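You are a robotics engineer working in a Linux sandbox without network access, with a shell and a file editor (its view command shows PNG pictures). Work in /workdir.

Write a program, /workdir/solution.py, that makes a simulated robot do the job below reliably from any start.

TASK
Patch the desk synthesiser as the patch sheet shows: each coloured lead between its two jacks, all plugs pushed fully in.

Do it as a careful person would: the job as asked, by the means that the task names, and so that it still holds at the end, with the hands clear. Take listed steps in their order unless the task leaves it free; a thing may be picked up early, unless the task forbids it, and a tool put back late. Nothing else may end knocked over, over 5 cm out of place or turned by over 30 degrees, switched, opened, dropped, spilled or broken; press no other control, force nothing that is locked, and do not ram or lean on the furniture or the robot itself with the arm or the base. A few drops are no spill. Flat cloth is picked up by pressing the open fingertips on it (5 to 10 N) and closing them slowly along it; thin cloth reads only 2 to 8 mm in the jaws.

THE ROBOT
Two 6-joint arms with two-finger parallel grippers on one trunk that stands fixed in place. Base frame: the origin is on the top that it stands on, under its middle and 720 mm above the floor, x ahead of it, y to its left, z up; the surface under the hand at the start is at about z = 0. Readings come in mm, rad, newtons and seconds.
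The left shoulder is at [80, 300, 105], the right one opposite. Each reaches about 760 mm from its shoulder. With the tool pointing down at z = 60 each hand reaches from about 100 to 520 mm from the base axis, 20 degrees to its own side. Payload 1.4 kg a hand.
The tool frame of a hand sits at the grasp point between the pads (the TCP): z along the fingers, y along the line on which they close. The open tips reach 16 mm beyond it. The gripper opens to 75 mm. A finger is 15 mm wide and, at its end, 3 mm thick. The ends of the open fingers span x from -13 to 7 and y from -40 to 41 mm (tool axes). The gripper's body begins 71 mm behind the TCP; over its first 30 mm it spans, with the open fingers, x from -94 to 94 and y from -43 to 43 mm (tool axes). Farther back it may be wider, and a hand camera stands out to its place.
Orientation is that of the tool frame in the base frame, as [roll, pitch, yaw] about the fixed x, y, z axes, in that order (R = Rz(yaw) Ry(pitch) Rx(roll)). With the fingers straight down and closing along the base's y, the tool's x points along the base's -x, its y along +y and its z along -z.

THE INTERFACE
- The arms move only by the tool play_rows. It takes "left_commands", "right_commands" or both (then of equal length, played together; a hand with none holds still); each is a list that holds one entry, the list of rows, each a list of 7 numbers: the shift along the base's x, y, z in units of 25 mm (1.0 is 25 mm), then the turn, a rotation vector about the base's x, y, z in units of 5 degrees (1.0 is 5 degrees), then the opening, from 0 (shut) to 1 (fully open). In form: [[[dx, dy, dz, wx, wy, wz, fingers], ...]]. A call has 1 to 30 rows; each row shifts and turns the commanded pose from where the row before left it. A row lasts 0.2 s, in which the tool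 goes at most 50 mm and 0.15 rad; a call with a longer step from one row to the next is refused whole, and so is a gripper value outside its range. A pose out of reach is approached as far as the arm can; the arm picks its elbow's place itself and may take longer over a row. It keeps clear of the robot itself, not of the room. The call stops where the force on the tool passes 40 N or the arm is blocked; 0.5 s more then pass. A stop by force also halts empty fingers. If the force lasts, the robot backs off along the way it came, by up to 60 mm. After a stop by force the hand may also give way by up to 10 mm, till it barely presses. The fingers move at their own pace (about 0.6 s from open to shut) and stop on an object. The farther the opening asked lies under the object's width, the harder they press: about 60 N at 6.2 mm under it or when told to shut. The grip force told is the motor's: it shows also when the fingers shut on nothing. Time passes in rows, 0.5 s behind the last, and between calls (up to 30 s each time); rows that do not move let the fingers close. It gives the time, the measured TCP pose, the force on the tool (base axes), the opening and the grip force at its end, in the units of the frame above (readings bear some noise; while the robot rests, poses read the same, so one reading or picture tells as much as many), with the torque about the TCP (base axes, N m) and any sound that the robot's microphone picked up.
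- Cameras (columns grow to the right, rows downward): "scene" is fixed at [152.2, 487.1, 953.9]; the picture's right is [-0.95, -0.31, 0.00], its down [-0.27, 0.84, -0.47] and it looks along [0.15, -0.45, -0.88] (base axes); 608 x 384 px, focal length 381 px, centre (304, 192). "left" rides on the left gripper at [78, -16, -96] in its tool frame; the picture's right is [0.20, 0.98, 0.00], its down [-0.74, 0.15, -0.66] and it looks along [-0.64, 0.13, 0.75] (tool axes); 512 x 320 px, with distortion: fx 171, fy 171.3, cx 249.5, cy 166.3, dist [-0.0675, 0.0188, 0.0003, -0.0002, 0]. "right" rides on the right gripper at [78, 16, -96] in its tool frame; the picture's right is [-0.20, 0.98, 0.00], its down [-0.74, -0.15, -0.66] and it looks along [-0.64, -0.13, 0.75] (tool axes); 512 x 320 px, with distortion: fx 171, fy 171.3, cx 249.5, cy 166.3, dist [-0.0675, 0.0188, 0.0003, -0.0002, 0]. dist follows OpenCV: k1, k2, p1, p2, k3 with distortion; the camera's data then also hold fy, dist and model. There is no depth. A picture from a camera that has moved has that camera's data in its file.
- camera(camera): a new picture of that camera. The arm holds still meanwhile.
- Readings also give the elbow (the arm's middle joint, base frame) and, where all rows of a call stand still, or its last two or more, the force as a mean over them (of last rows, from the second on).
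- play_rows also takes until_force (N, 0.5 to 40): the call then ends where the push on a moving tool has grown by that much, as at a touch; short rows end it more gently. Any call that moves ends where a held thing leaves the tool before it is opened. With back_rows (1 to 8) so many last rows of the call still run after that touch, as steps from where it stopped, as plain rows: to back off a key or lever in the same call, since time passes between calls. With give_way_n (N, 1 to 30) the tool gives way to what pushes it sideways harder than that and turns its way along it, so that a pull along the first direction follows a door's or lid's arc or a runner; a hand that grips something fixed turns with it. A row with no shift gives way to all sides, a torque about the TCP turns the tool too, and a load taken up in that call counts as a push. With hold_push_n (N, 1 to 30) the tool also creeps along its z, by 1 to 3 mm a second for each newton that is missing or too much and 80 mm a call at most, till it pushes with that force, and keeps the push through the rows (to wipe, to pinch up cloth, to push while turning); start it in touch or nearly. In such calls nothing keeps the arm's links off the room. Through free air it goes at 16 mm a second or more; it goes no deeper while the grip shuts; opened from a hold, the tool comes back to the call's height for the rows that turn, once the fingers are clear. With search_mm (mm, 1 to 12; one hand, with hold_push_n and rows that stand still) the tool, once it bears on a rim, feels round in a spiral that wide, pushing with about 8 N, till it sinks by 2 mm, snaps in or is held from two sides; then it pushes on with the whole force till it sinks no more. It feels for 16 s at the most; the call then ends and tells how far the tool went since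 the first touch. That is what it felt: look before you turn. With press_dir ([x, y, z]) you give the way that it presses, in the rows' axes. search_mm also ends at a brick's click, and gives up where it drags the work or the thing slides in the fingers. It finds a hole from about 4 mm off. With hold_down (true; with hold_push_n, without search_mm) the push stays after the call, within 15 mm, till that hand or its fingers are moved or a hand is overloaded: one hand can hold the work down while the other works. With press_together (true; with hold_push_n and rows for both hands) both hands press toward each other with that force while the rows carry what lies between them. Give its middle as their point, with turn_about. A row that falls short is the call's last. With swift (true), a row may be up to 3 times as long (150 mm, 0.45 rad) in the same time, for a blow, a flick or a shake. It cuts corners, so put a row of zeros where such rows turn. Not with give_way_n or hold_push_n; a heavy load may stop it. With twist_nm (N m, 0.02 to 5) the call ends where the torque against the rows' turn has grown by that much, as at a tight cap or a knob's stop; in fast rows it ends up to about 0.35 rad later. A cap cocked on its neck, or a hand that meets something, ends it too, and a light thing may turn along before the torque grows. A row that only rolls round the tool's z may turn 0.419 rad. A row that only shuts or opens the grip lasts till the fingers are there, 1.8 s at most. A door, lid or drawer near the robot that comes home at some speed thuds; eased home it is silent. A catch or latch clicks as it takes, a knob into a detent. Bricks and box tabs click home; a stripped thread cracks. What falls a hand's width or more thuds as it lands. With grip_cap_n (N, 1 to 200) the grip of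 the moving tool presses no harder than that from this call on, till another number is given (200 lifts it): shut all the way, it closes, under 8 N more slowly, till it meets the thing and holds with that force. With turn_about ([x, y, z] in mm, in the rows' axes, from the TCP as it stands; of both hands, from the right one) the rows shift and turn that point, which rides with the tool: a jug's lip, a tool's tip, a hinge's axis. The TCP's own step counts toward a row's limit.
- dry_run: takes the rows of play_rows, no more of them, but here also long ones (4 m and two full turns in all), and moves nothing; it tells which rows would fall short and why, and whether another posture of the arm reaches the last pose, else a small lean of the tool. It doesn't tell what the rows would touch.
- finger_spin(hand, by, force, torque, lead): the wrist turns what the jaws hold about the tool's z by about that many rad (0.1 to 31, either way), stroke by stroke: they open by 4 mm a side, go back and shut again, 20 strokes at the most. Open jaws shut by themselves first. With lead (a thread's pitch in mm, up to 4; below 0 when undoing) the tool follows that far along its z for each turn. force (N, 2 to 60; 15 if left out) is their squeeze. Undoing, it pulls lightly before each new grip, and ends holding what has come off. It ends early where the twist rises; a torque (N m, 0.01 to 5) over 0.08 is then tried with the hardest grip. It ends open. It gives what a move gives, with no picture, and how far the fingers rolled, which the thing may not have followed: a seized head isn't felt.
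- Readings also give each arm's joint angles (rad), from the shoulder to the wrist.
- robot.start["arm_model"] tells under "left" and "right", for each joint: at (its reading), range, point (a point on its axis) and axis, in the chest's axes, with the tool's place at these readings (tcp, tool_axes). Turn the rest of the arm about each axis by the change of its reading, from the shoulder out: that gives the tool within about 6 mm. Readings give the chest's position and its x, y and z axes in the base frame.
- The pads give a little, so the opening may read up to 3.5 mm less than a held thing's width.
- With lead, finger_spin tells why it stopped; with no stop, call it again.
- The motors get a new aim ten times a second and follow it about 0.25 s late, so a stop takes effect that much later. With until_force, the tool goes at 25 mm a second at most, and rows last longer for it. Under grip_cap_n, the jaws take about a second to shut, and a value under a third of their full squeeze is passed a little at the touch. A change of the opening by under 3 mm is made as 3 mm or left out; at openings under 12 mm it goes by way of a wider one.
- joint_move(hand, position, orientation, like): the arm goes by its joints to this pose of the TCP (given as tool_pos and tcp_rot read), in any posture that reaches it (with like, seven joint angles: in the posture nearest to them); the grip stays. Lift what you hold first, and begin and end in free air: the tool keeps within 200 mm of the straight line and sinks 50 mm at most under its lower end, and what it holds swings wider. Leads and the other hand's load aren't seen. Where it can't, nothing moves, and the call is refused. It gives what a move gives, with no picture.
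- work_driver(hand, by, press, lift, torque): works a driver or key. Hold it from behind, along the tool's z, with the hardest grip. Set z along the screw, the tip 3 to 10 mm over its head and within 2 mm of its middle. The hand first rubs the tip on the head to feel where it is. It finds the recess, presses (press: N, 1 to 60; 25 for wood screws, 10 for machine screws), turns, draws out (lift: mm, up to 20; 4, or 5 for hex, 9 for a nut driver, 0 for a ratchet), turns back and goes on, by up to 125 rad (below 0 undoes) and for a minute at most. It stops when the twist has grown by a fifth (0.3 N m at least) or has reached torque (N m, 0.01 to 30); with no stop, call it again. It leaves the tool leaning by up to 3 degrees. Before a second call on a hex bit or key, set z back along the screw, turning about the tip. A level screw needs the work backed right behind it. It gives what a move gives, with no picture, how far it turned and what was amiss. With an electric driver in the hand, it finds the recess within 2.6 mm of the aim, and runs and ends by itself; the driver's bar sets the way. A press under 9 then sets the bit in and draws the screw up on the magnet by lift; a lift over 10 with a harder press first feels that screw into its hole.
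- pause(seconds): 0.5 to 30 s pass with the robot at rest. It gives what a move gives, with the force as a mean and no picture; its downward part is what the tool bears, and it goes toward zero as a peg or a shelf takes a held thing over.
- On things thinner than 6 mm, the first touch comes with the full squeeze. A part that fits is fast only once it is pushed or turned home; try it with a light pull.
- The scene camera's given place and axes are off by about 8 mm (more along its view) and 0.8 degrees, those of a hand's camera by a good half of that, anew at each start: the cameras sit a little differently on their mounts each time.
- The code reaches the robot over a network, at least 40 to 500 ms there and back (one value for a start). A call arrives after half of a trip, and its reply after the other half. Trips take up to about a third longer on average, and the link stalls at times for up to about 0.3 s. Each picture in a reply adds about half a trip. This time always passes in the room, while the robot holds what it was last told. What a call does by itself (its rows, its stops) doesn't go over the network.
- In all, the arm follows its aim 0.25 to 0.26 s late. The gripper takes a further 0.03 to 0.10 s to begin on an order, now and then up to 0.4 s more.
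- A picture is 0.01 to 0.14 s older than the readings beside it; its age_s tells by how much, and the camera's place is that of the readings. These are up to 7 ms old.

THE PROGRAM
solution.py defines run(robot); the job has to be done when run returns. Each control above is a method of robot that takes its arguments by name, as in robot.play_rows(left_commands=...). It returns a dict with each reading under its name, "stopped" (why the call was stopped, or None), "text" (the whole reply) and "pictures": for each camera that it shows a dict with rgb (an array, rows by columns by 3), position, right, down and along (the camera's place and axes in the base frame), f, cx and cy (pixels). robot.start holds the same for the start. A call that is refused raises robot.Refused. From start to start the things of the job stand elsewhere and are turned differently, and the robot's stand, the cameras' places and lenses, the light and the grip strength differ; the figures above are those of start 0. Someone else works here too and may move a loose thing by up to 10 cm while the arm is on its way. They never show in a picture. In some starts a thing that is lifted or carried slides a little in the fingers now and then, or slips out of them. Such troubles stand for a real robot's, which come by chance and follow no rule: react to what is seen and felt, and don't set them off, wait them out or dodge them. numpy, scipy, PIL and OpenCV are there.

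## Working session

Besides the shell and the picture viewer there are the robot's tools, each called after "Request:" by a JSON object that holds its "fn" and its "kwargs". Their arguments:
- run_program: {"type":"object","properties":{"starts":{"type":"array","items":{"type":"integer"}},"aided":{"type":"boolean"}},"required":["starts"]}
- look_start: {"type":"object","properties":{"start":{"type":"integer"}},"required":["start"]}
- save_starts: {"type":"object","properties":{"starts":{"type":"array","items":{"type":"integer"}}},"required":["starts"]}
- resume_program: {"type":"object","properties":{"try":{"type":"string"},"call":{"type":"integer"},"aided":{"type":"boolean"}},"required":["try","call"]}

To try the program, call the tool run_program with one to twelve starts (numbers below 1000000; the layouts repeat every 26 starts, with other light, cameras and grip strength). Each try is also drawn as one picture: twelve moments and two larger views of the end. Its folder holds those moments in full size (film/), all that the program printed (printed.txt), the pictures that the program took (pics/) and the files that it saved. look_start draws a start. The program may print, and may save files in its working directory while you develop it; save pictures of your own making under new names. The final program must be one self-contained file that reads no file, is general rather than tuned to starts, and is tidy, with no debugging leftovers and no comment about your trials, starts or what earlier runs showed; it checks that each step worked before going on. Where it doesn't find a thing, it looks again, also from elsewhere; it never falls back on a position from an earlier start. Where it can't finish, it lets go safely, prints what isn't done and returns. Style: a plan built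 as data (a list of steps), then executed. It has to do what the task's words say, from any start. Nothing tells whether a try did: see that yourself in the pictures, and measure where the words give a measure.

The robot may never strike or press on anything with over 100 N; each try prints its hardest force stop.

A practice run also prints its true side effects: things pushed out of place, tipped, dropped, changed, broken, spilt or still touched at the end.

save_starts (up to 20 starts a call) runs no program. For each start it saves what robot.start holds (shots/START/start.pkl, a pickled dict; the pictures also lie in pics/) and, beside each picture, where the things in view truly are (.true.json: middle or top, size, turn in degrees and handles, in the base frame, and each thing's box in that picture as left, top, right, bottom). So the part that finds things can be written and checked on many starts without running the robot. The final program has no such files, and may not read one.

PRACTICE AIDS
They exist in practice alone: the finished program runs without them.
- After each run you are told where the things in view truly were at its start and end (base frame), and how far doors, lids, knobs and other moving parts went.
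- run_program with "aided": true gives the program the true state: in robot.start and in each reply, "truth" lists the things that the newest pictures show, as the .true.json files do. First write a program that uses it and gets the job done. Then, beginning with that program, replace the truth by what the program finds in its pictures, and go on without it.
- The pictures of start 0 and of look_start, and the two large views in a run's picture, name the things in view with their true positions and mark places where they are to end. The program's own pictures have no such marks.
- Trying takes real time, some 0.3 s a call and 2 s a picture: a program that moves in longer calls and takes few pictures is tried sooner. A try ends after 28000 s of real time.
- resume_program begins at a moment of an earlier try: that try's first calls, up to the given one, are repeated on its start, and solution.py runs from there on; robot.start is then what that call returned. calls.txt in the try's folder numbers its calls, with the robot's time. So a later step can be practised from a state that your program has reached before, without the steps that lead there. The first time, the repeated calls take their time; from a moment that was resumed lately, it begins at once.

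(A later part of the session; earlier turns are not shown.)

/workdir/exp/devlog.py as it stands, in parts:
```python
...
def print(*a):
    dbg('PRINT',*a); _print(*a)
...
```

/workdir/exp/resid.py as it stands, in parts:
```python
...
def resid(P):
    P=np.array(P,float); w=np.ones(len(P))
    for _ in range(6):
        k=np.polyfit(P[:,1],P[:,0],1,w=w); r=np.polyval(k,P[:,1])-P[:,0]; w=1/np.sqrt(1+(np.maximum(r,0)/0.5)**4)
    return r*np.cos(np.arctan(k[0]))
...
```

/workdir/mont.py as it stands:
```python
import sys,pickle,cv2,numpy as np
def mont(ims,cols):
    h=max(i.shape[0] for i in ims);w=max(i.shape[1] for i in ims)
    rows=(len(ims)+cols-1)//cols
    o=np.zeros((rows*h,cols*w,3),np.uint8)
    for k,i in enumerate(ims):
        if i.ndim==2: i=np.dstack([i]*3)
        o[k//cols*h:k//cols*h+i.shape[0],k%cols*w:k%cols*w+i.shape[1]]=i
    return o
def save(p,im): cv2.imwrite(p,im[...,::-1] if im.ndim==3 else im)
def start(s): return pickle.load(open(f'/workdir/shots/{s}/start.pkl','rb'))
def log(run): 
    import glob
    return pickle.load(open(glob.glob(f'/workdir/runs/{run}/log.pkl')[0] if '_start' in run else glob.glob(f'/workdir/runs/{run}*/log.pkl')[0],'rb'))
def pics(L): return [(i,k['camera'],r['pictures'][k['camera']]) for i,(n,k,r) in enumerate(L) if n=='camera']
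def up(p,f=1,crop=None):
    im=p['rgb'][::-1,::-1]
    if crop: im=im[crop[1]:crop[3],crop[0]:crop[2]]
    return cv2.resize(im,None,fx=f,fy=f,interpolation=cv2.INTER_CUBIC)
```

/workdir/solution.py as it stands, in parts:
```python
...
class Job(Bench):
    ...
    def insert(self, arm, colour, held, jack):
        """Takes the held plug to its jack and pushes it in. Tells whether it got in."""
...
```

View /workdir/tmp/m.png

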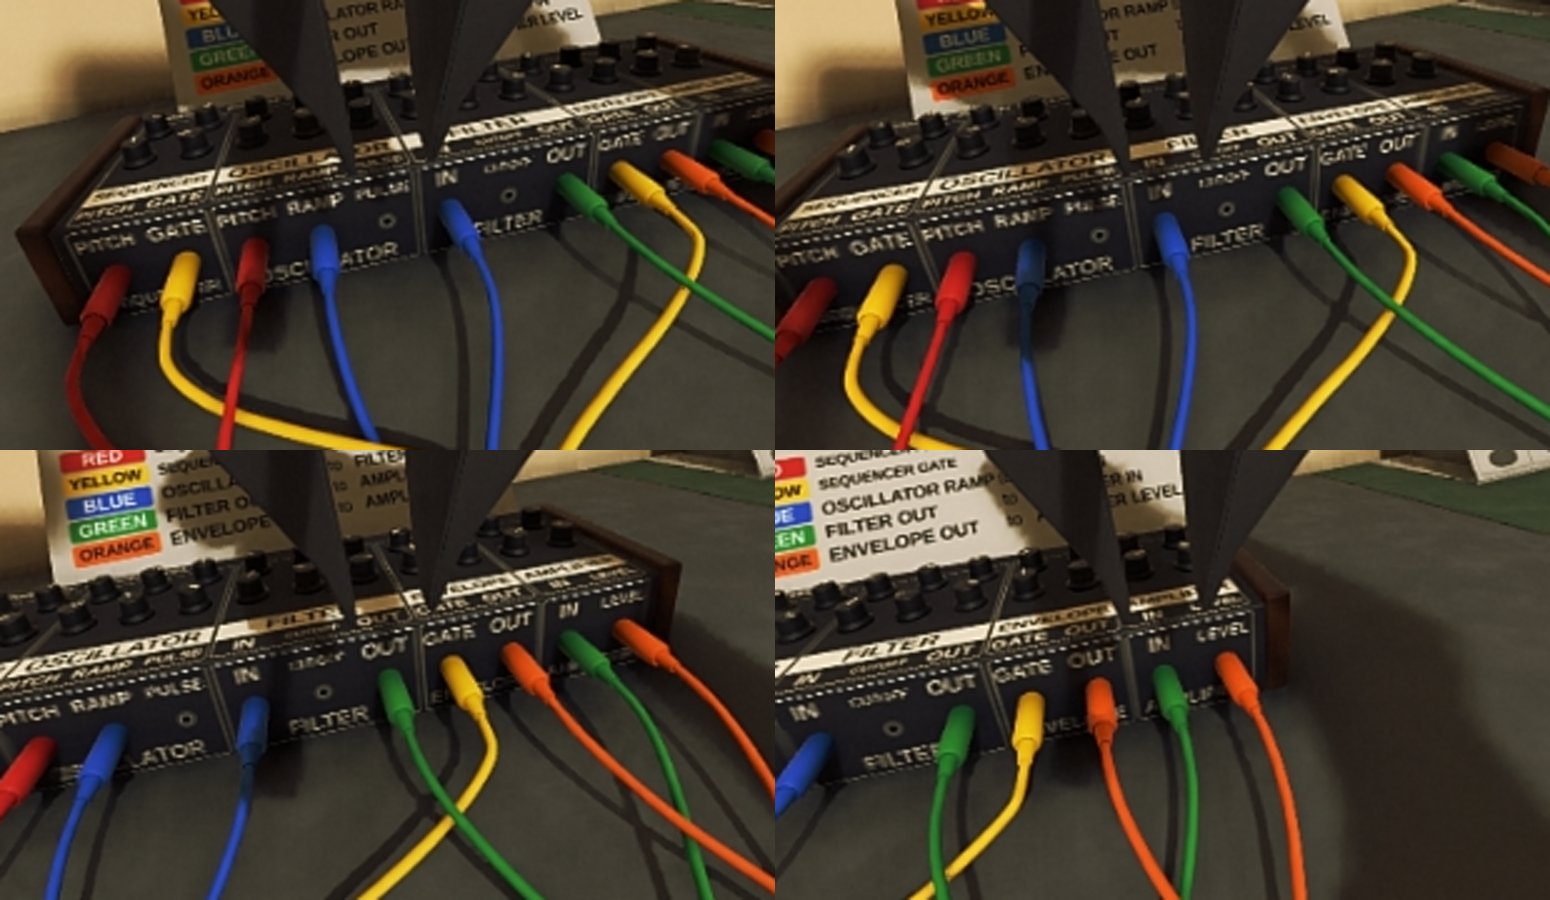

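Request:
{"fn": "run_program", "kwargs": {"starts": [226,260,261,262,263,264,265,266,267,268,269,270], "aided": false}}

```text
start 226: the program ran to its end; ended at 661 s after 350 calls; force stops 0; side effects: none; picture: runs/035_start226/film.png
truly, at the start (base frame, mm): red patch lead middle [237.0, 341.0, 3.0]; red plug middle [355.0, 303.0, 6.0], turned -117.0 degrees; red plug middle [337.0, 267.0, 6.0], turned -117.0 degrees; yellow patch lead middle [307.0, -356.0, 3.0]; yellow plug middle [423.0, -313.0, 6.0], turned -79.0 degrees; yellow plug middle [431.0, -352.0, 6.0], turned -79.0 degrees; blue patch lead middle [352.0, 254.0, 3.0]; blue plug middle [470.0, 287.0, 6.0], turned -117.0 degrees; blue plug middle [453.0, 251.0, 6.0], turned -117.0 degrees; green patch lead middle [397.0, -444.0, 3.0]; green plug middle [501.0, -377.0, 6.0], turned -66.0 degrees; green plug middle [517.0, -414.0, 6.0], turned -66.0 degrees; orange patch lead middle [220.0, -479.0, 3.0]; orange plug middle [341.0, -504.0, 6.0], turned -111.0 degrees; orange plug middle [327.0, -541.0, 6.0], turned -111.0 degrees; diffuser block middle [400.0, 473.0, 53.0], turned -90.0 degrees
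truly, at the end (base frame, mm): red patch lead middle [225.0, 105.0, 15.0]; red plug middle [337.0, 57.0, 30.0], turned -96.0 degrees; red plug middle [343.0, 120.0, 30.0], turned -96.0 degrees; yellow patch lead middle [239.0, -14.0, 14.0]; yellow plug middle [317.0, -134.0, 30.0], turned -96.0 degrees; yellow plug middle [340.0, 88.0, 30.0], turned -95.0 degrees; blue patch lead middle [219.0, 10.0, 14.0]; blue plug middle [327.0, -39.0, 30.0], turned -96.0 degrees; blue plug middle [334.0, 25.0, 30.0], turned -96.0 degrees; green patch lead middle [203.0, -143.0, 14.0]; green plug middle [311.0, -198.0, 30.0], turned -96.0 degrees; green plug middle [320.0, -103.0, 30.0], turned -95.0 degrees; orange patch lead middle [195.0, -191.0, 14.0]; orange plug middle [308.0, -230.0, 30.0], turned -96.0 degrees; orange plug middle [314.0, -166.0, 30.0], turned -96.0 degrees; diffuser block middle [248.0, 625.0, 28.0], turned -85.0 degrees
The synthesiser is patched.

start 260: the program ran to its end; ended at 604 s after 313 calls; force stops 0; side effects: none; picture: runs/035_start260/film.png
truly, at the start (base frame, mm): red patch lead middle [404.0, 390.0, 3.0]; red plug middle [526.0, 368.0, 6.0], turned -109.0 degrees; red plug middle [513.0, 330.0, 6.0], turned -109.0 degrees; yellow patch lead middle [208.0, -318.0, 3.0]; yellow plug middle [323.0, -272.0, 6.0], turned -77.0 degrees; yellow plug middle [332.0, -311.0, 6.0], turned -77.0 degrees; blue patch lead middle [254.0, 314.0, 3.0]; blue plug middle [377.0, 295.0, 6.0], turned -108.0 degrees; blue plug middle [364.0, 257.0, 6.0], turned -108.0 degrees; green patch lead middle [388.0, -374.0, 3.0]; green plug middle [483.0, -293.0, 6.0], turned -59.0 degrees; green plug middle [503.0, -327.0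, 6.0], turned -59.0 degrees; orange patch lead middle [345.0, -401.0, 4.0]; orange plug middle [469.0, -415.0, 6.0], turned -127.0 degrees; orange plug middle [446.0, -447.0, 6.0], turned -127.0 degrees; diffuser block middle [400.0, 523.0, 53.0], turned -90.0 degrees
truly, at the end (base frame, mm): red patch lead middle [230.0, 159.0, 14.0]; red plug middle [344.0, 114.0, 30.0], turned -93.0 degrees; red plug middle [348.0, 178.0, 30.0], turned -93.0 degrees; yellow patch lead middle [249.0, 40.0, 16.0]; yellow plug middle [333.0, -77.0, 30.0], turned -94.0 degrees; yellow plug middle [346.0, 146.0, 30.0], turned -93.0 degrees; blue patch lead middle [225.0, 63.0, 13.0]; blue plug middle [339.0, 19.0, 30.0], turned -93.0 degrees; blue plug middle [343.0, 82.0, 30.0], turned -93.0 degrees; green patch lead middle [219.0, -91.0, 14.0]; green plug middle [329.0, -141.0, 30.0], turned -94.0 degrees; green plug middle [335.0, -45.0, 30.0], turned -93.0 degrees; orange patch lead middle [215.0, -140.0, 15.0]; orange plug middle [328.0, -173.0, 30.0], turned -94.0 degrees; orange plug middle [331.0, -109.0, 30.0], turned -93.0 degrees; diffuser block middle [248.0, 523.0, 15.0], turned -89.0 degrees
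The synthesiser is patched.

start 261: the program ran to its end; ended at 734 s after 385 calls; force stops 0; side effects: none; picture: runs/035_start261/film.png
truly, at the start (base frame, mm): red patch lead middle [388.0, 319.0, 3.0]; red plug middle [511.0, 302.0, 6.0], turned -107.0 degrees; red plug middle [500.0, 264.0, 6.0], turned -107.0 degrees; yellow patch lead middle [212.0, -389.0, 3.0]; yellow plug middle [302.0, -303.0, 6.0], turned -55.0 degrees; yellow plug middle [324.0, -336.0, 6.0], turned -55.0 degrees; blue patch lead middle [257.0, 205.0, 3.0]; blue plug middle [381.0, 201.0, 6.0], turned -102.0 degrees; blue plug middle [373.0, 161.0, 6.0], turned -102.0 degrees; green patch lead middle [375.0, -436.0, 5.0]; green plug middle [466.0, -353.0, 6.0], turned -55.0 degrees; green plug middle [489.0, -386.0, 6.0], turned -56.0 degrees; orange patch lead middle [377.0, -484.0, 3.0]; orange plug middle [501.0, -462.0, 6.0], turned -84.0 degrees; orange plug middle [497.0, -502.0, 6.0], turned -92.0 degrees; diffuser block middle [400.0, 423.0, 53.0], turned -90.0 degrees
truly, at the end (base frame, mm): red patch lead middle [275.0, 60.0, 14.0]; red plug middle [389.0, 17.0, 30.0], turned -93.0 degrees; red plug middle [392.0, 81.0, 30.0], turned -92.0 degrees; yellow patch lead middle [307.0, -59.0, 16.0]; yellow plug middle [391.0, 49.0, 30.0], turned -92.0 degrees; yellow plug middle [381.0, -174.0, 30.0], turned -93.0 degrees; blue patch lead middle [270.0, -40.0, 15.0]; blue plug middle [385.0, -79.0, 30.0], turned -93.0 degrees; blue plug middle [388.0, -15.0, 30.0], turned -92.0 degrees; green patch lead middle [267.0, -189.0, 15.0]; green plug middle [378.0, -238.0, 30.0], turned -93.0 degrees; green plug middle [382.0, -143.0, 30.0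], turned -92.0 degrees; orange patch lead middle [262.0, -239.0, 14.0]; orange plug middle [379.0, -206.0, 30.0], turned -93.0 degrees; diffuser block middle [248.0, 575.0, 28.0], turned -85.0 degrees; diffuser block middle [248.0, 499.0, 15.0], turned -96.0 degrees
The synthesiser is patched.

start 262: the program ran to its end; ended at 715 s after 375 calls; force stops 0; side effects: none; picture: runs/035_start262/film.png
truly, at the start (base frame, mm): red patch lead middle [403.0, 439.0, 3.0]; yellow patch lead middle [379.0, -274.0, 3.0]; yellow plug middle [499.0, -249.0, 6.0], turned -85.0 degrees; yellow plug middle [503.0, -289.0, 6.0], turned -85.0 degrees; blue patch lead middle [202.0, 351.0, 3.0]; blue plug middle [326.0, 354.0, 6.0], turned -98.0 degrees; blue plug middle [321.0, 314.0, 6.0], turned -98.0 degrees; green patch lead middle [215.0, -324.0, 3.0]; green plug middle [338.0, -306.0, 6.0], turned -91.0 degrees; green plug middle [337.0, -347.0, 6.0], turned -91.0 degrees; orange patch lead middle [357.0, -356.0, 3.0]; orange plug middle [477.0, -389.0, 6.0], turned -114.0 degrees; orange plug middle [460.0, -425.0, 6.0], turned -114.0 degrees; desk synthesiser middle [452.0, 38.0, 36.0], turned -91.0 degrees; diffuser block middle [400.0, 573.0, 53.0], turned -90.0 degrees; diffuser block middle [324.0, 573.0, 28.0], turned -94.0 degrees
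truly, at the end (base frame, mm): red patch lead middle [259.0, 188.0, 15.0]; red plug middle [375.0, 150.0, 30.0], turned -90.0 degrees; red plug middle [375.0, 214.0, 30.0], turned -90.0 degrees; yellow patch lead middle [285.0, 70.0, 17.0]; yellow plug middle [375.0, -42.0, 30.0], turned -91.0 degrees; yellow plug middle [375.0, 181.0, 30.0], turned -90.0 degrees; blue patch lead middle [259.0, 92.0, 13.0]; blue plug middle [375.0, 54.0, 30.0], turned -90.0 degrees; blue plug middle [375.0, 118.0, 30.0], turned -90.0 degrees; green patch lead middle [258.0, -77.0, 19.0]; green plug middle [374.0, -106.0, 30.0], turned 90.0 degrees; green plug middle [375.0, -10.0, 30.0], turned 90.0 degrees; orange patch lead middle [264.0, -80.0, 14.0]; orange plug middle [374.0, -138.0, 30.0], turned -90.0 degrees; orange plug middle [375.0, -74.0, 30.0], turned -90.0 degrees; diffuser block middle [324.0, 573.0, 28.0], turned -94.0 degrees
The synthesiser is patched.

start 263: the program ran to its end; ended at 679 s after 328 calls; force stops 0; side effects: none; picture: runs/035_start263/film.png
truly, at the start (base frame, mm): red patch lead middle [435.0, 315.0, 3.0]; red plug middle [559.0, 304.0, 6.0], turned -104.0 degrees; red plug middle [549.0, 265.0, 6.0], turned -104.0 degrees; yellow patch lead middle [263.0, -341.0, 3.0]; yellow plug middle [383.0, -310.0, 6.0], turned -85.0 degrees; yellow plug middle [387.0, -350.0, 6.0], turned -85.0 degrees; blue patch lead middle [210.0, 184.0, 3.0]; blue plug middle [326.0, 227.0, 6.0], turned -79.0 degrees; blue plug middle [334.0, 187.0, 6.0], turned -79.0 degrees; green patch lead middle [401.0, -448.0, 3.0]; green plug middle [521.0, -415.0, 6.0], turned -84.0 degrees; green plug middle [525.0, -455.0, 6.0],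 turned -84.0 degrees; orange patch lead middle [239.0, -576.0, 3.0]; orange plug middle [345.0, -513.0, 6.0], turned -68.0 degrees; orange plug middle [360.0, -550.0, 6.0], turned -68.0 degrees; diffuser block middle [400.0, 473.0, 53.0], turned -90.0 degrees
truly, at the end (base frame, mm): red patch lead middle [246.0, 107.0, 14.0]; red plug middle [359.0, 60.0, 30.0], turned -94.0 degrees; red plug middle [363.0, 124.0, 30.0], turned -94.0 degrees; yellow patch lead middle [263.0, -13.0, 16.0]; yellow plug middle [345.0, -131.0, 30.0], turned -95.0 degrees; yellow plug middle [361.0, 92.0, 30.0], turned -94.0 degrees; blue patch lead middle [239.0, 8.0, 13.0]; blue plug middle [352.0, -36.0, 30.0], turned -94.0 degrees; blue plug middle [357.0, 28.0, 30.0], turned -94.0 degrees; green patch lead middle [231.0, -143.0, 15.0]; green plug middle [341.0, -195.0, 30.0], turned -94.0 degrees; green plug middle [348.0, -100.0, 30.0], turned -94.0 degrees; orange patch lead middle [225.0, -192.0, 15.0]; orange plug middle [339.0, -227.0, 30.0], turned -94.0 degrees; orange plug middle [343.0, -163.0, 30.0], turned -94.0 degrees; diffuser block middle [248.0, 625.0, 28.0], turned -85.0 degrees
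The synthesiser is patched.

start 264: the program ran to its end; ended at 702 s after 305 calls; force stops 0; side effects: none; picture: runs/035_start264/film.png
truly, at the start (base frame, mm): red patch lead middle [342.0, 352.0, 3.0]; red plug middle [454.0, 406.0, 6.0], turned -73.0 degrees; red plug middle [466.0, 368.0, 6.0], turned -73.0 degrees; yellow patch lead middle [299.0, -230.0, 3.0]; yellow plug middle [423.0, -225.0, 6.0], turned -97.0 degrees; yellow plug middle [418.0, -264.0, 6.0], turned -97.0 degrees; blue patch lead middle [220.0, 275.0, 3.0]; blue plug middle [339.0, 312.0, 6.0], turned -82.0 degrees; blue plug middle [344.0, 272.0, 6.0], turned -82.0 degrees; green patch lead middle [380.0, -344.0, 3.0]; green plug middle [499.0, -379.0, 6.0], turned -115.0 degrees; green plug middle [482.0, -415.0, 6.0], turned -115.0 degrees; orange patch lead middle [271.0, -396.0, 3.0]; orange plug middle [395.0, -406.0, 6.0], turned -104.0 degrees; orange plug middle [385.0, -444.0, 6.0], turned -104.0 degrees; diffuser block middle [350.0, 523.0, 53.0], turned -90.0 degrees
truly, at the end (base frame, mm): red patch lead middle [199.0, 166.0, 14.0]; red plug middle [315.0, 127.0, 30.0], turned -91.0 degrees; red plug middle [316.0, 191.0, 30.0], turned -91.0 degrees; yellow patch lead middle [235.0, 48.0, 19.0]; yellow plug middle [316.0, 159.0, 30.0], turned -90.0 degrees; yellow plug middle [313.0, -65.0, 30.0], turned -91.0 degrees; blue patch lead middle [198.0, 70.0, 13.0]; blue plug middle [314.0, 31.0, 30.0], turned -91.0 degrees; blue plug middle [315.0, 95.0, 30.0], turned -91.0 degrees; green patch lead middle [199.0, -83.0, 17.0]; green plug middle [312.0, -129.0, 30.0], turned -91.0 degrees; green plug middle [313.0, -33.0, 30.0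], turned -90.0 degrees; orange patch lead middle [196.0, -132.0, 13.0]; orange plug middle [312.0, -161.0, 30.0], turned -91.0 degrees; orange plug middle [313.0, -97.0, 30.0], turned -91.0 degrees; diffuser block middle [274.0, 523.0, 28.0], turned -94.0 degrees
The synthesiser is patched.

start 265: the program ran to its end; ended at 600 s after 314 calls; force stops 0; side effects: none; picture: runs/035_start265/film.png
truly, at the start (base frame, mm): red patch lead middle [327.0, 302.0, 3.0]; red plug middle [417.0, 384.0, 6.0], turned -62.0 degrees; red plug middle [442.0, 352.0, 6.0], turned -56.0 degrees; yellow patch lead middle [244.0, -253.0, 3.0]; yellow plug middle [367.0, -263.0, 6.0], turned -104.0 degrees; yellow plug middle [358.0, -302.0, 6.0], turned -104.0 degrees; blue patch lead middle [293.0, 305.0, 5.0]; blue plug middle [418.0, 298.0, 6.0], turned -99.0 degrees; blue plug middle [407.0, 262.0, 6.0], turned -104.0 degrees; green patch lead middle [335.0, -373.0, 3.0]; green plug middle [450.0, -328.0, 6.0], turned -78.0 degrees; green plug middle [458.0, -367.0, 6.0], turned -77.0 degrees; orange patch lead middle [441.0, -383.0, 4.0]; orange plug middle [562.0, -355.0, 6.0], turned -88.0 degrees; orange plug middle [564.0, -395.0, 6.0], turned -88.0 degrees; diffuser block middle [400.0, 523.0, 53.0], turned -90.0 degrees
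truly, at the end (base frame, mm): red patch lead middle [235.0, 135.0, 15.0]; red plug middle [348.0, 109.0, 30.0], turned -95.0 degrees; red plug middle [353.0, 173.0, 30.0], turned -95.0 degrees; yellow patch lead middle [252.0, 38.0, 14.0]; yellow plug middle [331.0, -82.0, 30.0], turned -95.0 degrees; yellow plug middle [350.0, 141.0, 30.0], turned -94.0 degrees; blue patch lead middle [229.0, 71.0, 14.0]; blue plug middle [339.0, 14.0, 30.0], turned -95.0 degrees; blue plug middle [345.0, 77.0, 30.0], turned -95.0 degrees; green patch lead middle [218.0, -97.0, 14.0]; green plug middle [326.0, -146.0, 30.0], turned -95.0 degrees; green plug middle [334.0, -50.0, 30.0], turned -94.0 degrees; orange patch lead middle [211.0, -130.0, 16.0]; orange plug middle [323.0, -177.0, 30.0], turned -96.0 degrees; orange plug middle [329.0, -114.0, 30.0], turned -95.0 degrees; diffuser block middle [248.0, 523.0, 15.0], turned -89.0 degrees
The synthesiser is patched.

start 266: the program ran to its end; ended at 741 s after 370 calls; force stops 0; side effects: none; picture: runs/035_start266/film.png
truly, at the start (base frame, mm): red patch lead middle [372.0, 446.0, 3.0]; red plug middle [491.0, 482.0, 6.0], turned -82.0 degrees; red plug middle [496.0, 443.0, 6.0], turned -82.0 degrees; yellow patch lead middle [282.0, -177.0, 3.0]; yellow plug middle [404.0, -153.0, 6.0], turned -88.0 degrees; yellow plug middle [405.0, -193.0, 6.0], turned -88.0 degrees; blue patch lead middle [316.0, 313.0, 3.0]; blue plug middle [412.0, 386.0, 6.0], turned -53.0 degrees; blue plug middle [436.0, 354.0, 6.0], turned -53.0 degrees; green patch lead middle [226.0, -250.0, 3.0]; green plug middle [350.0, -234.0, 6.0], turned -92.0 degrees; green plug middle [348.0, -274.0, 6.0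], turned -92.0 degrees; orange patch lead middle [396.0, -353.0, 3.0]; orange plug middle [510.0, -305.0, 6.0], turned -76.0 degrees; orange plug middle [519.0, -343.0, 6.0], turned -76.0 degrees; desk synthesiser middle [410.0, 94.0, 36.0], turned -84.0 degrees
truly, at the end (base frame, mm): red patch lead middle [205.0, 210.0, 22.0]; red plug middle [317.0, 257.0, 30.0], turned -82.0 degrees; red plug middle [325.0, 194.0, 30.0], turned 97.0 degrees; yellow patch lead middle [248.0, 102.0, 14.0]; yellow plug middle [352.0, 4.0, 30.0], turned -83.0 degrees; yellow plug middle [321.0, 225.0, 30.0], turned -81.0 degrees; blue patch lead middle [217.0, 119.0, 24.0]; blue plug middle [330.0, 162.0, 30.0], turned -82.0 degrees; blue plug middle [339.0, 99.0, 30.0], turned 97.0 degrees; green patch lead middle [242.0, -28.0, 14.0]; green plug middle [361.0, -60.0, 30.0], turned -82.0 degrees; green plug middle [348.0, 35.0, 30.0], turned -82.0 degrees; orange patch lead middle [247.0, -82.0, 15.0]; orange plug middle [366.0, -91.0, 30.0], turned -82.0 degrees; orange plug middle [357.0, -28.0, 30.0], turned -82.0 degrees; ball grille middle [313.0, -760.0, 143.0], turned -90.0 degrees
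The synthesiser is patched.

start 267: the program ran to its end; ended at 752 s after 384 calls; force stops 0; side effects: none; picture: runs/035_start267/film.png
truly, at the start (base frame, mm): red patch lead middle [206.0, 460.0, 3.0]; red plug middle [329.0, 475.0, 6.0], turned -92.0 degrees; red plug middle [328.0, 435.0, 6.0], turned -92.0 degrees; yellow patch lead middle [322.0, -218.0, 3.0]; yellow plug middle [428.0, -154.0, 6.0], turned -68.0 degrees; yellow plug middle [443.0, -191.0, 6.0], turned -68.0 degrees; blue patch lead middle [319.0, 357.0, 3.0]; blue plug middle [429.0, 416.0, 6.0], turned -71.0 degrees; blue plug middle [442.0, 378.0, 6.0], turned -71.0 degrees; green patch lead middle [345.0, -326.0, 3.0]; green plug middle [448.0, -257.0, 6.0], turned -65.0 degrees; green plug middle [464.0, -293.0, 6.0], turned -65.0 degrees; orange patch lead middle [376.0, -403.0, 3.0]; orange plug middle [488.0, -348.0, 6.0], turned -73.0 degrees; orange plug middle [499.0, -386.0, 6.0], turned -73.0 degrees; desk synthesiser middle [351.0, 106.0, 36.0], turned -87.0 degrees
truly, at the end (base frame, mm): red patch lead middle [149.0, 243.0, 16.0]; red plug middle [268.0, 213.0, 30.0], turned -87.0 degrees; red plug middle [264.0, 277.0, 30.0], turned -86.0 degrees; yellow patch lead middle [183.0, 128.0, 14.0]; yellow plug middle [279.0, 22.0, 30.0], turned -87.0 degrees; yellow plug middle [266.0, 245.0, 30.0], turned -86.0 degrees; blue patch lead middle [155.0, 148.0, 15.0]; blue plug middle [274.0, 117.0, 30.0], turned -87.0 degrees; blue plug middle [270.0, 181.0, 30.0], turned -86.0 degrees; green patch lead middle [167.0, -4.0, 14.0]; green plug middle [283.0, -42.0, 30.0], turned -87.0 degrees; green plug middle [277.0, 53.0, 30.0],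 turned -86.0 degrees; orange patch lead middle [168.0, -55.0, 14.0]; orange plug middle [285.0, -74.0, 30.0], turned -87.0 degrees; orange plug middle [282.0, -10.0, 30.0], turned -86.0 degrees; ball grille middle [263.0, -760.0, 143.0], turned -90.0 degrees
The synthesiser is patched.

start 268: the program ran to its end; ended at 627 s after 343 calls; force stops 0; side effects: none; picture: runs/035_start268/film.png
truly, at the start (base frame, mm): red patch lead middle [395.0, 375.0, 3.0]; red plug middle [517.0, 356.0, 6.0], turned -89.0 degrees; yellow patch lead middle [210.0, -281.0, 3.0]; yellow plug middle [331.0, -258.0, 6.0], turned -89.0 degrees; yellow plug middle [332.0, -298.0, 6.0], turned -89.0 degrees; blue patch lead middle [269.0, 298.0, 3.0]; blue plug middle [392.0, 316.0, 6.0], turned -91.0 degrees; blue plug middle [391.0, 276.0, 6.0], turned -91.0 degrees; green patch lead middle [401.0, -237.0, 3.0]; green plug middle [522.0, -267.0, 6.0], turned -113.0 degrees; green plug middle [506.0, -304.0, 6.0], turned -113.0 degrees; orange patch lead middle [252.0, -444.0, 3.0]; orange plug middle [371.0, -410.0, 6.0], turned -83.0 degrees; orange plug middle [376.0, -450.0, 6.0], turned -83.0 degrees; diffuser block middle [400.0, 523.0, 53.0], turned -90.0 degrees; diffuser block middle [324.0, 523.0, 28.0], turned -94.0 degrees
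truly, at the end (base frame, mm): red patch lead middle [242.0, 142.0, 14.0]; red plug middle [361.0, 111.0, 30.0], turned -86.0 degrees; red plug middle [357.0, 175.0, 30.0], turned -86.0 degrees; yellow patch lead middle [277.0, 26.0, 13.0]; yellow plug middle [373.0, -80.0, 30.0], turned -87.0 degrees; yellow plug middle [359.0, 143.0, 30.0], turned -86.0 degrees; blue patch lead middle [248.0, 45.0, 14.0]; blue plug middle [367.0, 15.0, 30.0], turned -87.0 degrees; blue plug middle [363.0, 79.0, 30.0], turned -86.0 degrees; green patch lead middle [350.0, -156.0, 17.0]; green plug middle [377.0, -144.0, 30.0], turned -87.0 degrees; green plug middle [371.0, -49.0, 30.0], turned -86.0 degrees; orange patch lead middle [261.0, -157.0, 14.0]; orange plug middle [379.0, -176.0, 30.0], turned -86.0 degrees; orange plug middle [375.0, -112.0, 30.0], turned -86.0 degrees; diffuser block middle [248.0, 523.0, 15.0], turned -89.0 degrees
The synthesiser is patched.

start 269: the program ran to its end; ended at 763 s after 340 calls; force stops 0; side effects: none; picture: runs/035_start269/film.png
truly, at the start (base frame, mm): red patch lead middle [252.0, 201.0, 3.0]; red plug middle [344.0, 284.0, 6.0], turned -57.0 degrees; red plug middle [365.0, 250.0, 6.0], turned -57.0 degrees; yellow patch lead middle [238.0, -334.0, 3.0]; yellow plug middle [360.0, -359.0, 6.0], turned -111.0 degrees; yellow plug middle [345.0, -397.0, 6.0], turned -111.0 degrees; blue patch lead middle [313.0, 240.0, 7.0]; blue plug middle [433.0, 214.0, 6.0], turned -112.0 degrees; blue plug middle [418.0, 177.0, 6.0], turned -112.0 degrees; green patch lead middle [307.0, -492.0, 3.0]; green plug middle [422.0, -445.0, 6.0], turned -77.0 degrees; green plug middle [431.0, -484.0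, 6.0], turned -77.0 degrees; orange patch lead middle [287.0, -606.0, 3.0]; orange plug middle [395.0, -546.0, 6.0], turned -70.0 degrees; orange plug middle [409.0, -583.0, 6.0], turned -70.0 degrees; diffuser block middle [350.0, 423.0, 53.0], turned -90.0 degrees
truly, at the end (base frame, mm): red patch lead middle [191.0, 44.0, 15.0]; red plug middle [309.0, 13.0, 30.0], turned -87.0 degrees; red plug middle [305.0, 77.0, 30.0], turned -87.0 degrees; yellow patch lead middle [224.0, -72.0, 15.0]; yellow plug middle [320.0, -178.0, 30.0], turned -87.0 degrees; yellow plug middle [307.0, 45.0, 30.0], turned -86.0 degrees; blue patch lead middle [199.0, -54.0, 18.0]; blue plug middle [315.0, -83.0, 30.0], turned -87.0 degrees; blue plug middle [311.0, -19.0, 30.0], turned -86.0 degrees; green patch lead middle [208.0, -204.0, 15.0]; green plug middle [324.0, -242.0, 30.0], turned -87.0 degrees; green plug middle [318.0, -147.0, 30.0], turned -86.0 degrees; orange patch lead middle [208.0, -253.0, 15.0]; orange plug middle [326.0, -274.0, 30.0], turned -87.0 degrees; orange plug middle [322.0, -210.0, 30.0], turned -87.0 degrees; diffuser block middle [350.0, 575.0, 53.0], turned -92.0 degrees
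The synthesiser is patched.

start 270: the program ran to its end; ended at 725 s after 340 calls; force stops 0; side effects: none; picture: runs/035_start270/film.png
truly, at the start (base frame, mm): red patch lead middle [426.0, 441.0, 3.0]; red plug middle [530.0, 503.0, 6.0], turned -69.0 degrees; red plug middle [544.0, 466.0, 6.0], turned -69.0 degrees; yellow patch lead middle [400.0, -270.0, 6.0]; yellow plug middle [494.0, -190.0, 6.0], turned -60.0 degrees; yellow plug middle [514.0, -224.0, 6.0], turned -60.0 degrees; blue patch lead middle [219.0, 427.0, 3.0]; blue plug middle [341.0, 407.0, 6.0], turned -109.0 degrees; blue plug middle [328.0, 369.0, 6.0], turned -109.0 degrees; green patch lead middle [260.0, -184.0, 3.0]; green plug middle [377.0, -227.0, 6.0], turned -120.0 degrees; green plug middle [357.0, -262.0, 6.0], turned -120.0 degrees; orange patch lead middle [344.0, -395.0, 3.0]; orange plug middle [465.0, -368.0, 6.0], turned -87.0 degrees; orange plug middle [467.0, -408.0, 6.0], turned -87.0 degrees; desk synthesiser middle [409.0, 102.0, 36.0], turned -100.0 degrees
truly, at the end (base frame, mm): red patch lead middle [250.0, 281.0, 15.0]; red plug middle [351.0, 226.0, 30.0], turned -100.0 degrees; red plug middle [363.0, 289.0, 30.0], turned -100.0 degrees; yellow patch lead middle [251.0, 162.0, 18.0]; yellow plug middle [317.0, 37.0, 30.0], turned -101.0 degrees; yellow plug middle [357.0, 257.0, 30.0], turned -100.0 degrees; blue patch lead middle [226.0, 188.0, 13.0]; blue plug middle [334.0, 131.0, 30.0], turned -101.0 degrees; blue plug middle [346.0, 194.0, 30.0], turned -100.0 degrees; green patch lead middle [203.0, 38.0, 13.0]; green plug middle [306.0, -26.0, 30.0], turned -101.0 degrees; green plug middle [323.0,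 68.0, 30.0], turned -100.0 degrees; orange patch lead middle [191.0, -12.0, 14.0]; orange plug middle [300.0, -57.0, 30.0], turned -100.0 degrees; orange plug middle [311.0, 5.0, 30.0], turned -100.0 degrees; ball grille middle [313.0, -760.0, 143.0], turned -90.0 degrees
The synthesiser is patched.
```

```bash
cd /workdir; grep -n -i -E "dbg|note\(|truth|open\(|pickle|start [0-9]|trial|aided|TODO" solution.py; grep -n "#" solution.py | grep -v -- "-----" | cut -c1-170
```

```text
133:# Frame of either print: origin under the middle of the row of jacks, x into it, y to the left, z up along it.
144:# Heights are counted from the row of jacks, sizes are (width, height), all in mm.
307:# Plug frame: origin in the middle of the plug, x toward the pin's tip.
312:GRIP_OPENING, CORD_OPENING = 28.0, 15.0  # of the fingers, when they come down about a plug or a cord
318:# clutter tells how much lead is in the fingers' way when they come down so far (mm) aside of the plug.
413:PLUG_ROOM = patch_of(range(-30, 30, 2), range(-22, 23, 2), -4)  # the part of the desk that a plug and the fingers need
604:JOINT_STIFFNESS = np.array([80e3, 80e3, 80e3, 10e3, 10e3, 10e3])  # N mm per rad
671:# What the readings may be off by (mm, rad).
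672:ERROR_SPREAD = np.r_[0.012, 0.015, 0.015, 0.05, 0.05, 0.05,  # each joint's zero
673:                     [0.004] * 3, [0.01] * 3,                # its sag per N m
674:                     4, 4, 7, [0.008] * 3,                   # the camera's place on the hand
675:                     10, 4, 3, 0.008, 0.015, 0.001,          # the arm's foot
676:                     3, 2, 3]                                # the hand's place on the wrist
898:        self.seated = {}    # jack: the colour thought to be in it
1048:FLEX = 0.3  # mm per N by which the hand gives way unread
1152:# For each lean of the fingers (degrees), how far (mm) the plug's middle lies ahead of the TCP.
1153:# The first two keep the fingers off the panel when the plug is home; with the others it is only moved elsewhere.
1160:SLIDING_WAY = np.array([1, 0, 0.22])  # how a plug mostly shifts in the fingers, in its own frame
1161:WORK_HALF_WIDTH = 400.0              # farther from the panel's middle, other things may stand on the desk
1162:CORD_BEND, CORD_SPAN = 150.0, 300.0  # from a plug to the bend of its cord, and to its other plug at the most
1163:CORD_REACH = 420.0                   # from a plug in its jack, along the slack cord, to the other plug at the most
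1164:AWKWARD = 7.0                        # the cost of a grasp from which on it may be better to drag the plug by its cord
1167:HOME_WITHIN = (1.0, 1.6, 2.6)           # how far (mm) a plug may seem to stand out: at first and after each further push
1168:UNSNAPPED = 6.0                         # how far it stands out where it rests before the snap
1169:GLARE = {"yellow": 0.4, "orange": 0.5}  # by so much a bright plug seems to stand out farther than it does
1235:        self.loose = []     # the plugs seen on the desk
1236:        self.tried = []     # places and grasps of earlier picks
1237:        self.poked = {}     # jack: the colour that was last aimed at it
1238:        self.firm = set()   # jacks whose plug snapped, or went no farther
1239:        self.home = {}      # jack: how far its plug seemed to stand out when it was found to be fully in
1247:    # Finding plugs.
1340:    # Choosing how to take a plug.
1404:    # Picking up and laying down.
1435:        if abs(grasp.roll) > 15:  # the lower fingertip leaves the desk as it closes
1456:        height = self.close_on(near, grasp) + 1  # the closing pads lift the plug a little
1629:    # Inserting.
1724:    # Checking.
1785:    # Putting it together.
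1811:        if self.troubled:  # a pull on a cord may have moved the synthesiser
1864:BAD_FIT = ArithmeticError, ValueError, LookupError, cv2.error  # what a fit may raise on a picture that suits nothing
```

```bash
cd /workdir; md5sum solution.py runs/035_start270/solution.py; cat > exp/r35.py <<'E'
import sys; sys.path.insert(0,'exp')
from resid import *
D={226:"337,57 343,120 317,-134 340,88 327,-39 334,25 311,-198 320,-103 308,-230 314,-166",
260:"344,114 348,178 333,-77 346,146 339,19 343,82 329,-141 335,-45 328,-173 331,-109",
261:"389,17 392,81 391,49 381,-174 385,-79 388,-15 378,-238 382,-143 379,-206",
262:"375,150 375,214 375,-42 375,181 375,54 375,118 374,-106 375,-10 374,-138 375,-74",
263:"359,60 363,124 345,-131 361,92 352,-36 357,28 341,-195 348,-100 339,-227 343,-163",
264:"315,127 316,191 316,159 313,-65 314,31 315,95 312,-129 313,-33 312,-161 313,-97",
265:"348,109 353,173 331,-82 350,141 339,14 345,77 326,-146 334,-50 323,-177 329,-114",
266:"317,257 325,194 352,4 321,225 330,162 339,99 361,-60 348,35 366,-91 357,-28",
267:"268,213 264,277 279,22 266,245 274,117 270,181 283,-42 277,53 285,-74 282,-10",
268:"361,111 357,175 373,-80 359,143 367,15 363,79 377,-144 371,-49 379,-176 375,-112",
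269:"309,13 305,77 320,-178 307,45 315,-83 311,-19 324,-242 318,-147 326,-274 322,-210",
270:"351,226 363,289 317,37 357,257 334,131 346,194 306,-26 323,68 300,-57 311,5"}
for s,t in D.items():
    P=[tuple(map(float,p.split(','))) for p in t.split()]; C='rryybbggoo'
    o=np.argsort([-p[1] for p in P]); P=np.array(P)[o]
    print(s,''.join(C[i] for i in o),np.round(np.linalg.norm(P-P[0],axis=1)/32).astype(int),resid(P))
E
python3 exp/r35.py; python3 - <<'E'
import cv2,numpy as np,glob
from mont import *
fs=sorted(glob.glob('runs/035_start261/pics/*t.png'))[-2:]+sorted(glob.glob('runs/035_start268/pics/*t.png'))[-1:]+sorted(glob.glob('runs/033_start242/pics/*t.png'))[-1:]
print(fs)
ims=[cv2.imread(f)[::-1,::-1,::-1] for f in fs]
ims=[cv2.resize(i[120:310,120:430],None,fx=2.5,fy=2.5,interpolation=cv2.INTER_CUBIC) for i in ims]
save('tmp/m.png',mont(ims,2))
E
cat runs/03[345]_start*/printed.txt | sort | uniq -c
```

```text
0686752bb12bd2084a06903e0e3e88cc  solution.py
0686752bb12bd2084a06903e0e3e88cc  runs/035_start270/solution.py
226 ryrbbgyogo [ 0  1  2  3  5  7  8  9 10 11] [ 0.2 -0.  -0.2 -0.4  0.1  0.6  0.4  0.2 -0.1 -0.3]
260 ryrbbgyogo [ 0  1  2  3  5  7  8  9 10 11] [ 0.   0.2  0.3 -0.6 -0.2  0.   0.2  0.3  0.4 -0.4]
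261 ryrbbgyog [ 0  1  2  3  5  7  8  9 10] [ 0.1 -0.3  0.3 -0.1 -0.   0.1 -0.3  0.3 -0.1]
262 ryrbbgyogo [ 0  1  2  3  5  7  8  9 10 11] [ 0.   0.   0.  -0.  -0.  -0.1 -0.1 -0.1  0.9  0.9]
263 ryrbbgyogo [ 0  1  2  3  5  7  8  9 10 11] [ 0.3  0.1 -0.2 -0.4  0.1 -0.3  0.5  0.3  0.1 -0.2]
264 ryrbbgyogo [ 0  1  2  3  5  7  8  9 10 11] [ 0.  -0.3  0.3 -0.1  0.1  0.4  0.  -0.4  0.2 -0.1]
265 ryrbbgyogo [ 0  1  2  3  5  7  8  9 10 11] [ 0.   0.3 -0.4 -0.1  0.5  0.   0.3 -0.4 -0.1  0.2]
266 ryrbbgyogo [ 0  1  2  3  5  7  8  9 10 11] [-0.4  0.2  0.5  0.  -0.1 -0.1  0.3 -0.2  0.3 -0.3]
267 ryrbbgyogo [ 0  1  2  3  5  7  8  9 10 11] [ 0.1  0.1 -0.  -0.1 -0.3  0.6  0.4 -0.7  0.2  0.2]
268 ryrbbgyogo [ 0  1  2  3  5  7  8  9 10 11] [-0. -0.  0.  0.  0.  0. -0. -0. -0. -0.]
269 ryrbbgyogo [ 0  1  2  3  5  7  8  9 10 11] [ 0.2  0.1 -0.1 -0.2 -0.4  0.4  0.2  0.1 -0.  -0.1]
270 ryrbbgyogo [ 0  1  2  3  5  7  8  9 10 11] [-0.1  0.1  0.4 -0.4  0.2 -0.2  0.1  0.3 -0.3  0.1]
['runs/035_start261/pics/426_right.png', 'runs/035_start261/pics/429_right.png', 'runs/035_start268/pics/385_right.png', 'runs/033_start242/pics/355_right.png']
     36 The synthesiser is patched.
      1 blue lead into OSCILLATOR RAMP: the left arm was stopped: stopped in row 25 (left hand): the arm was blocked; the commanded pose is now the measured one
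      1 red lead into OSCILLATOR PITCH: the fingers closed to 4.5 mm, not on the red plug
```

View /workdir/tmp/m.png

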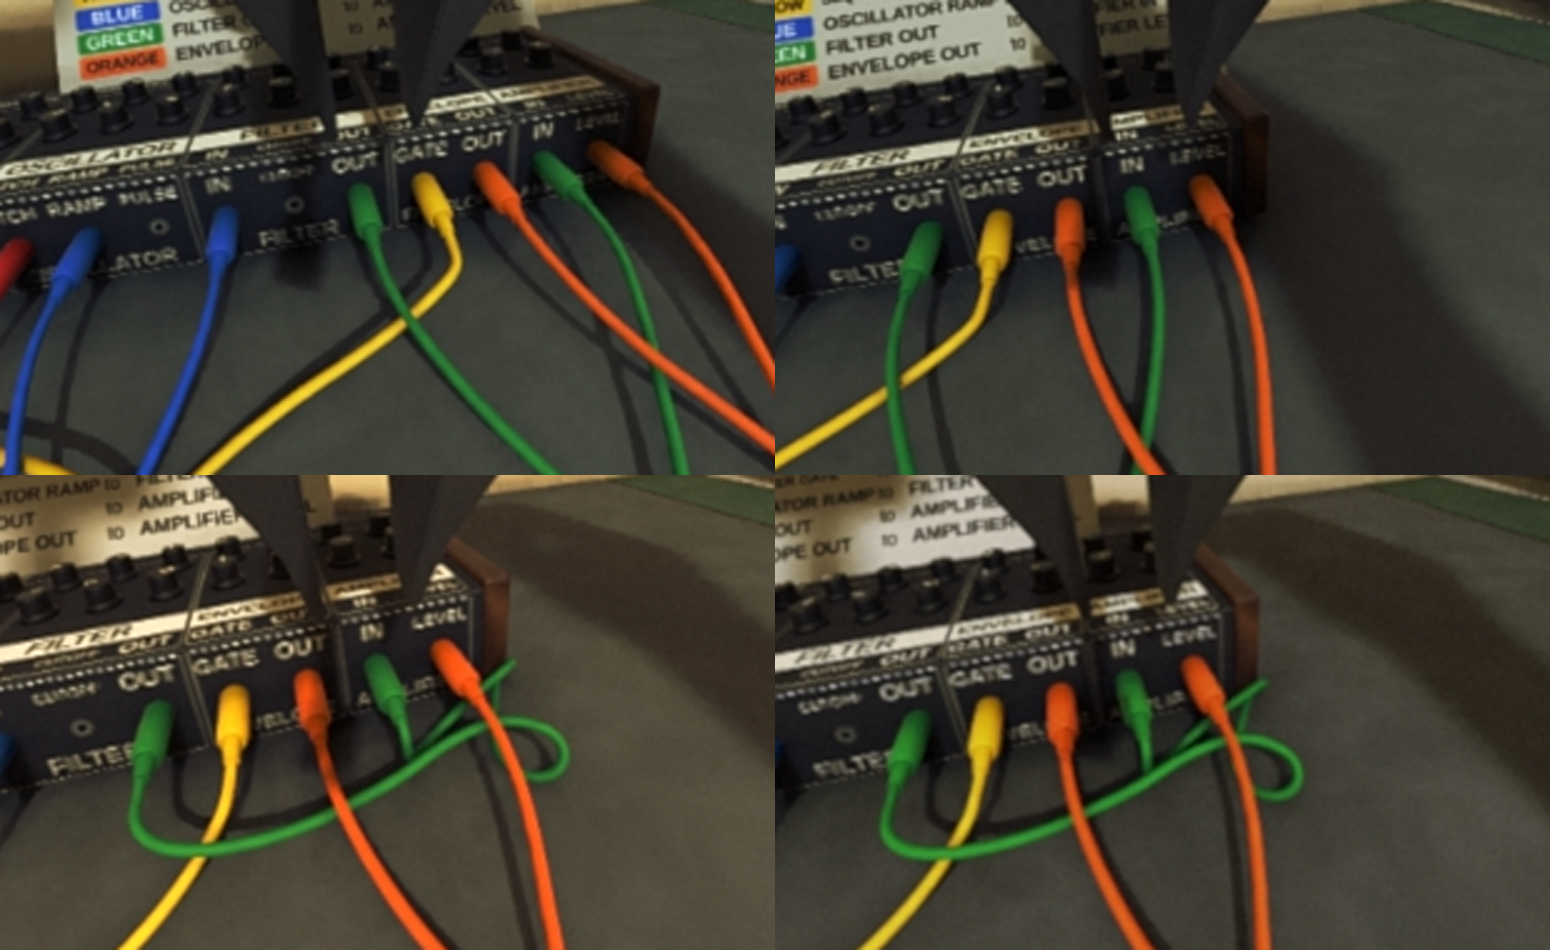

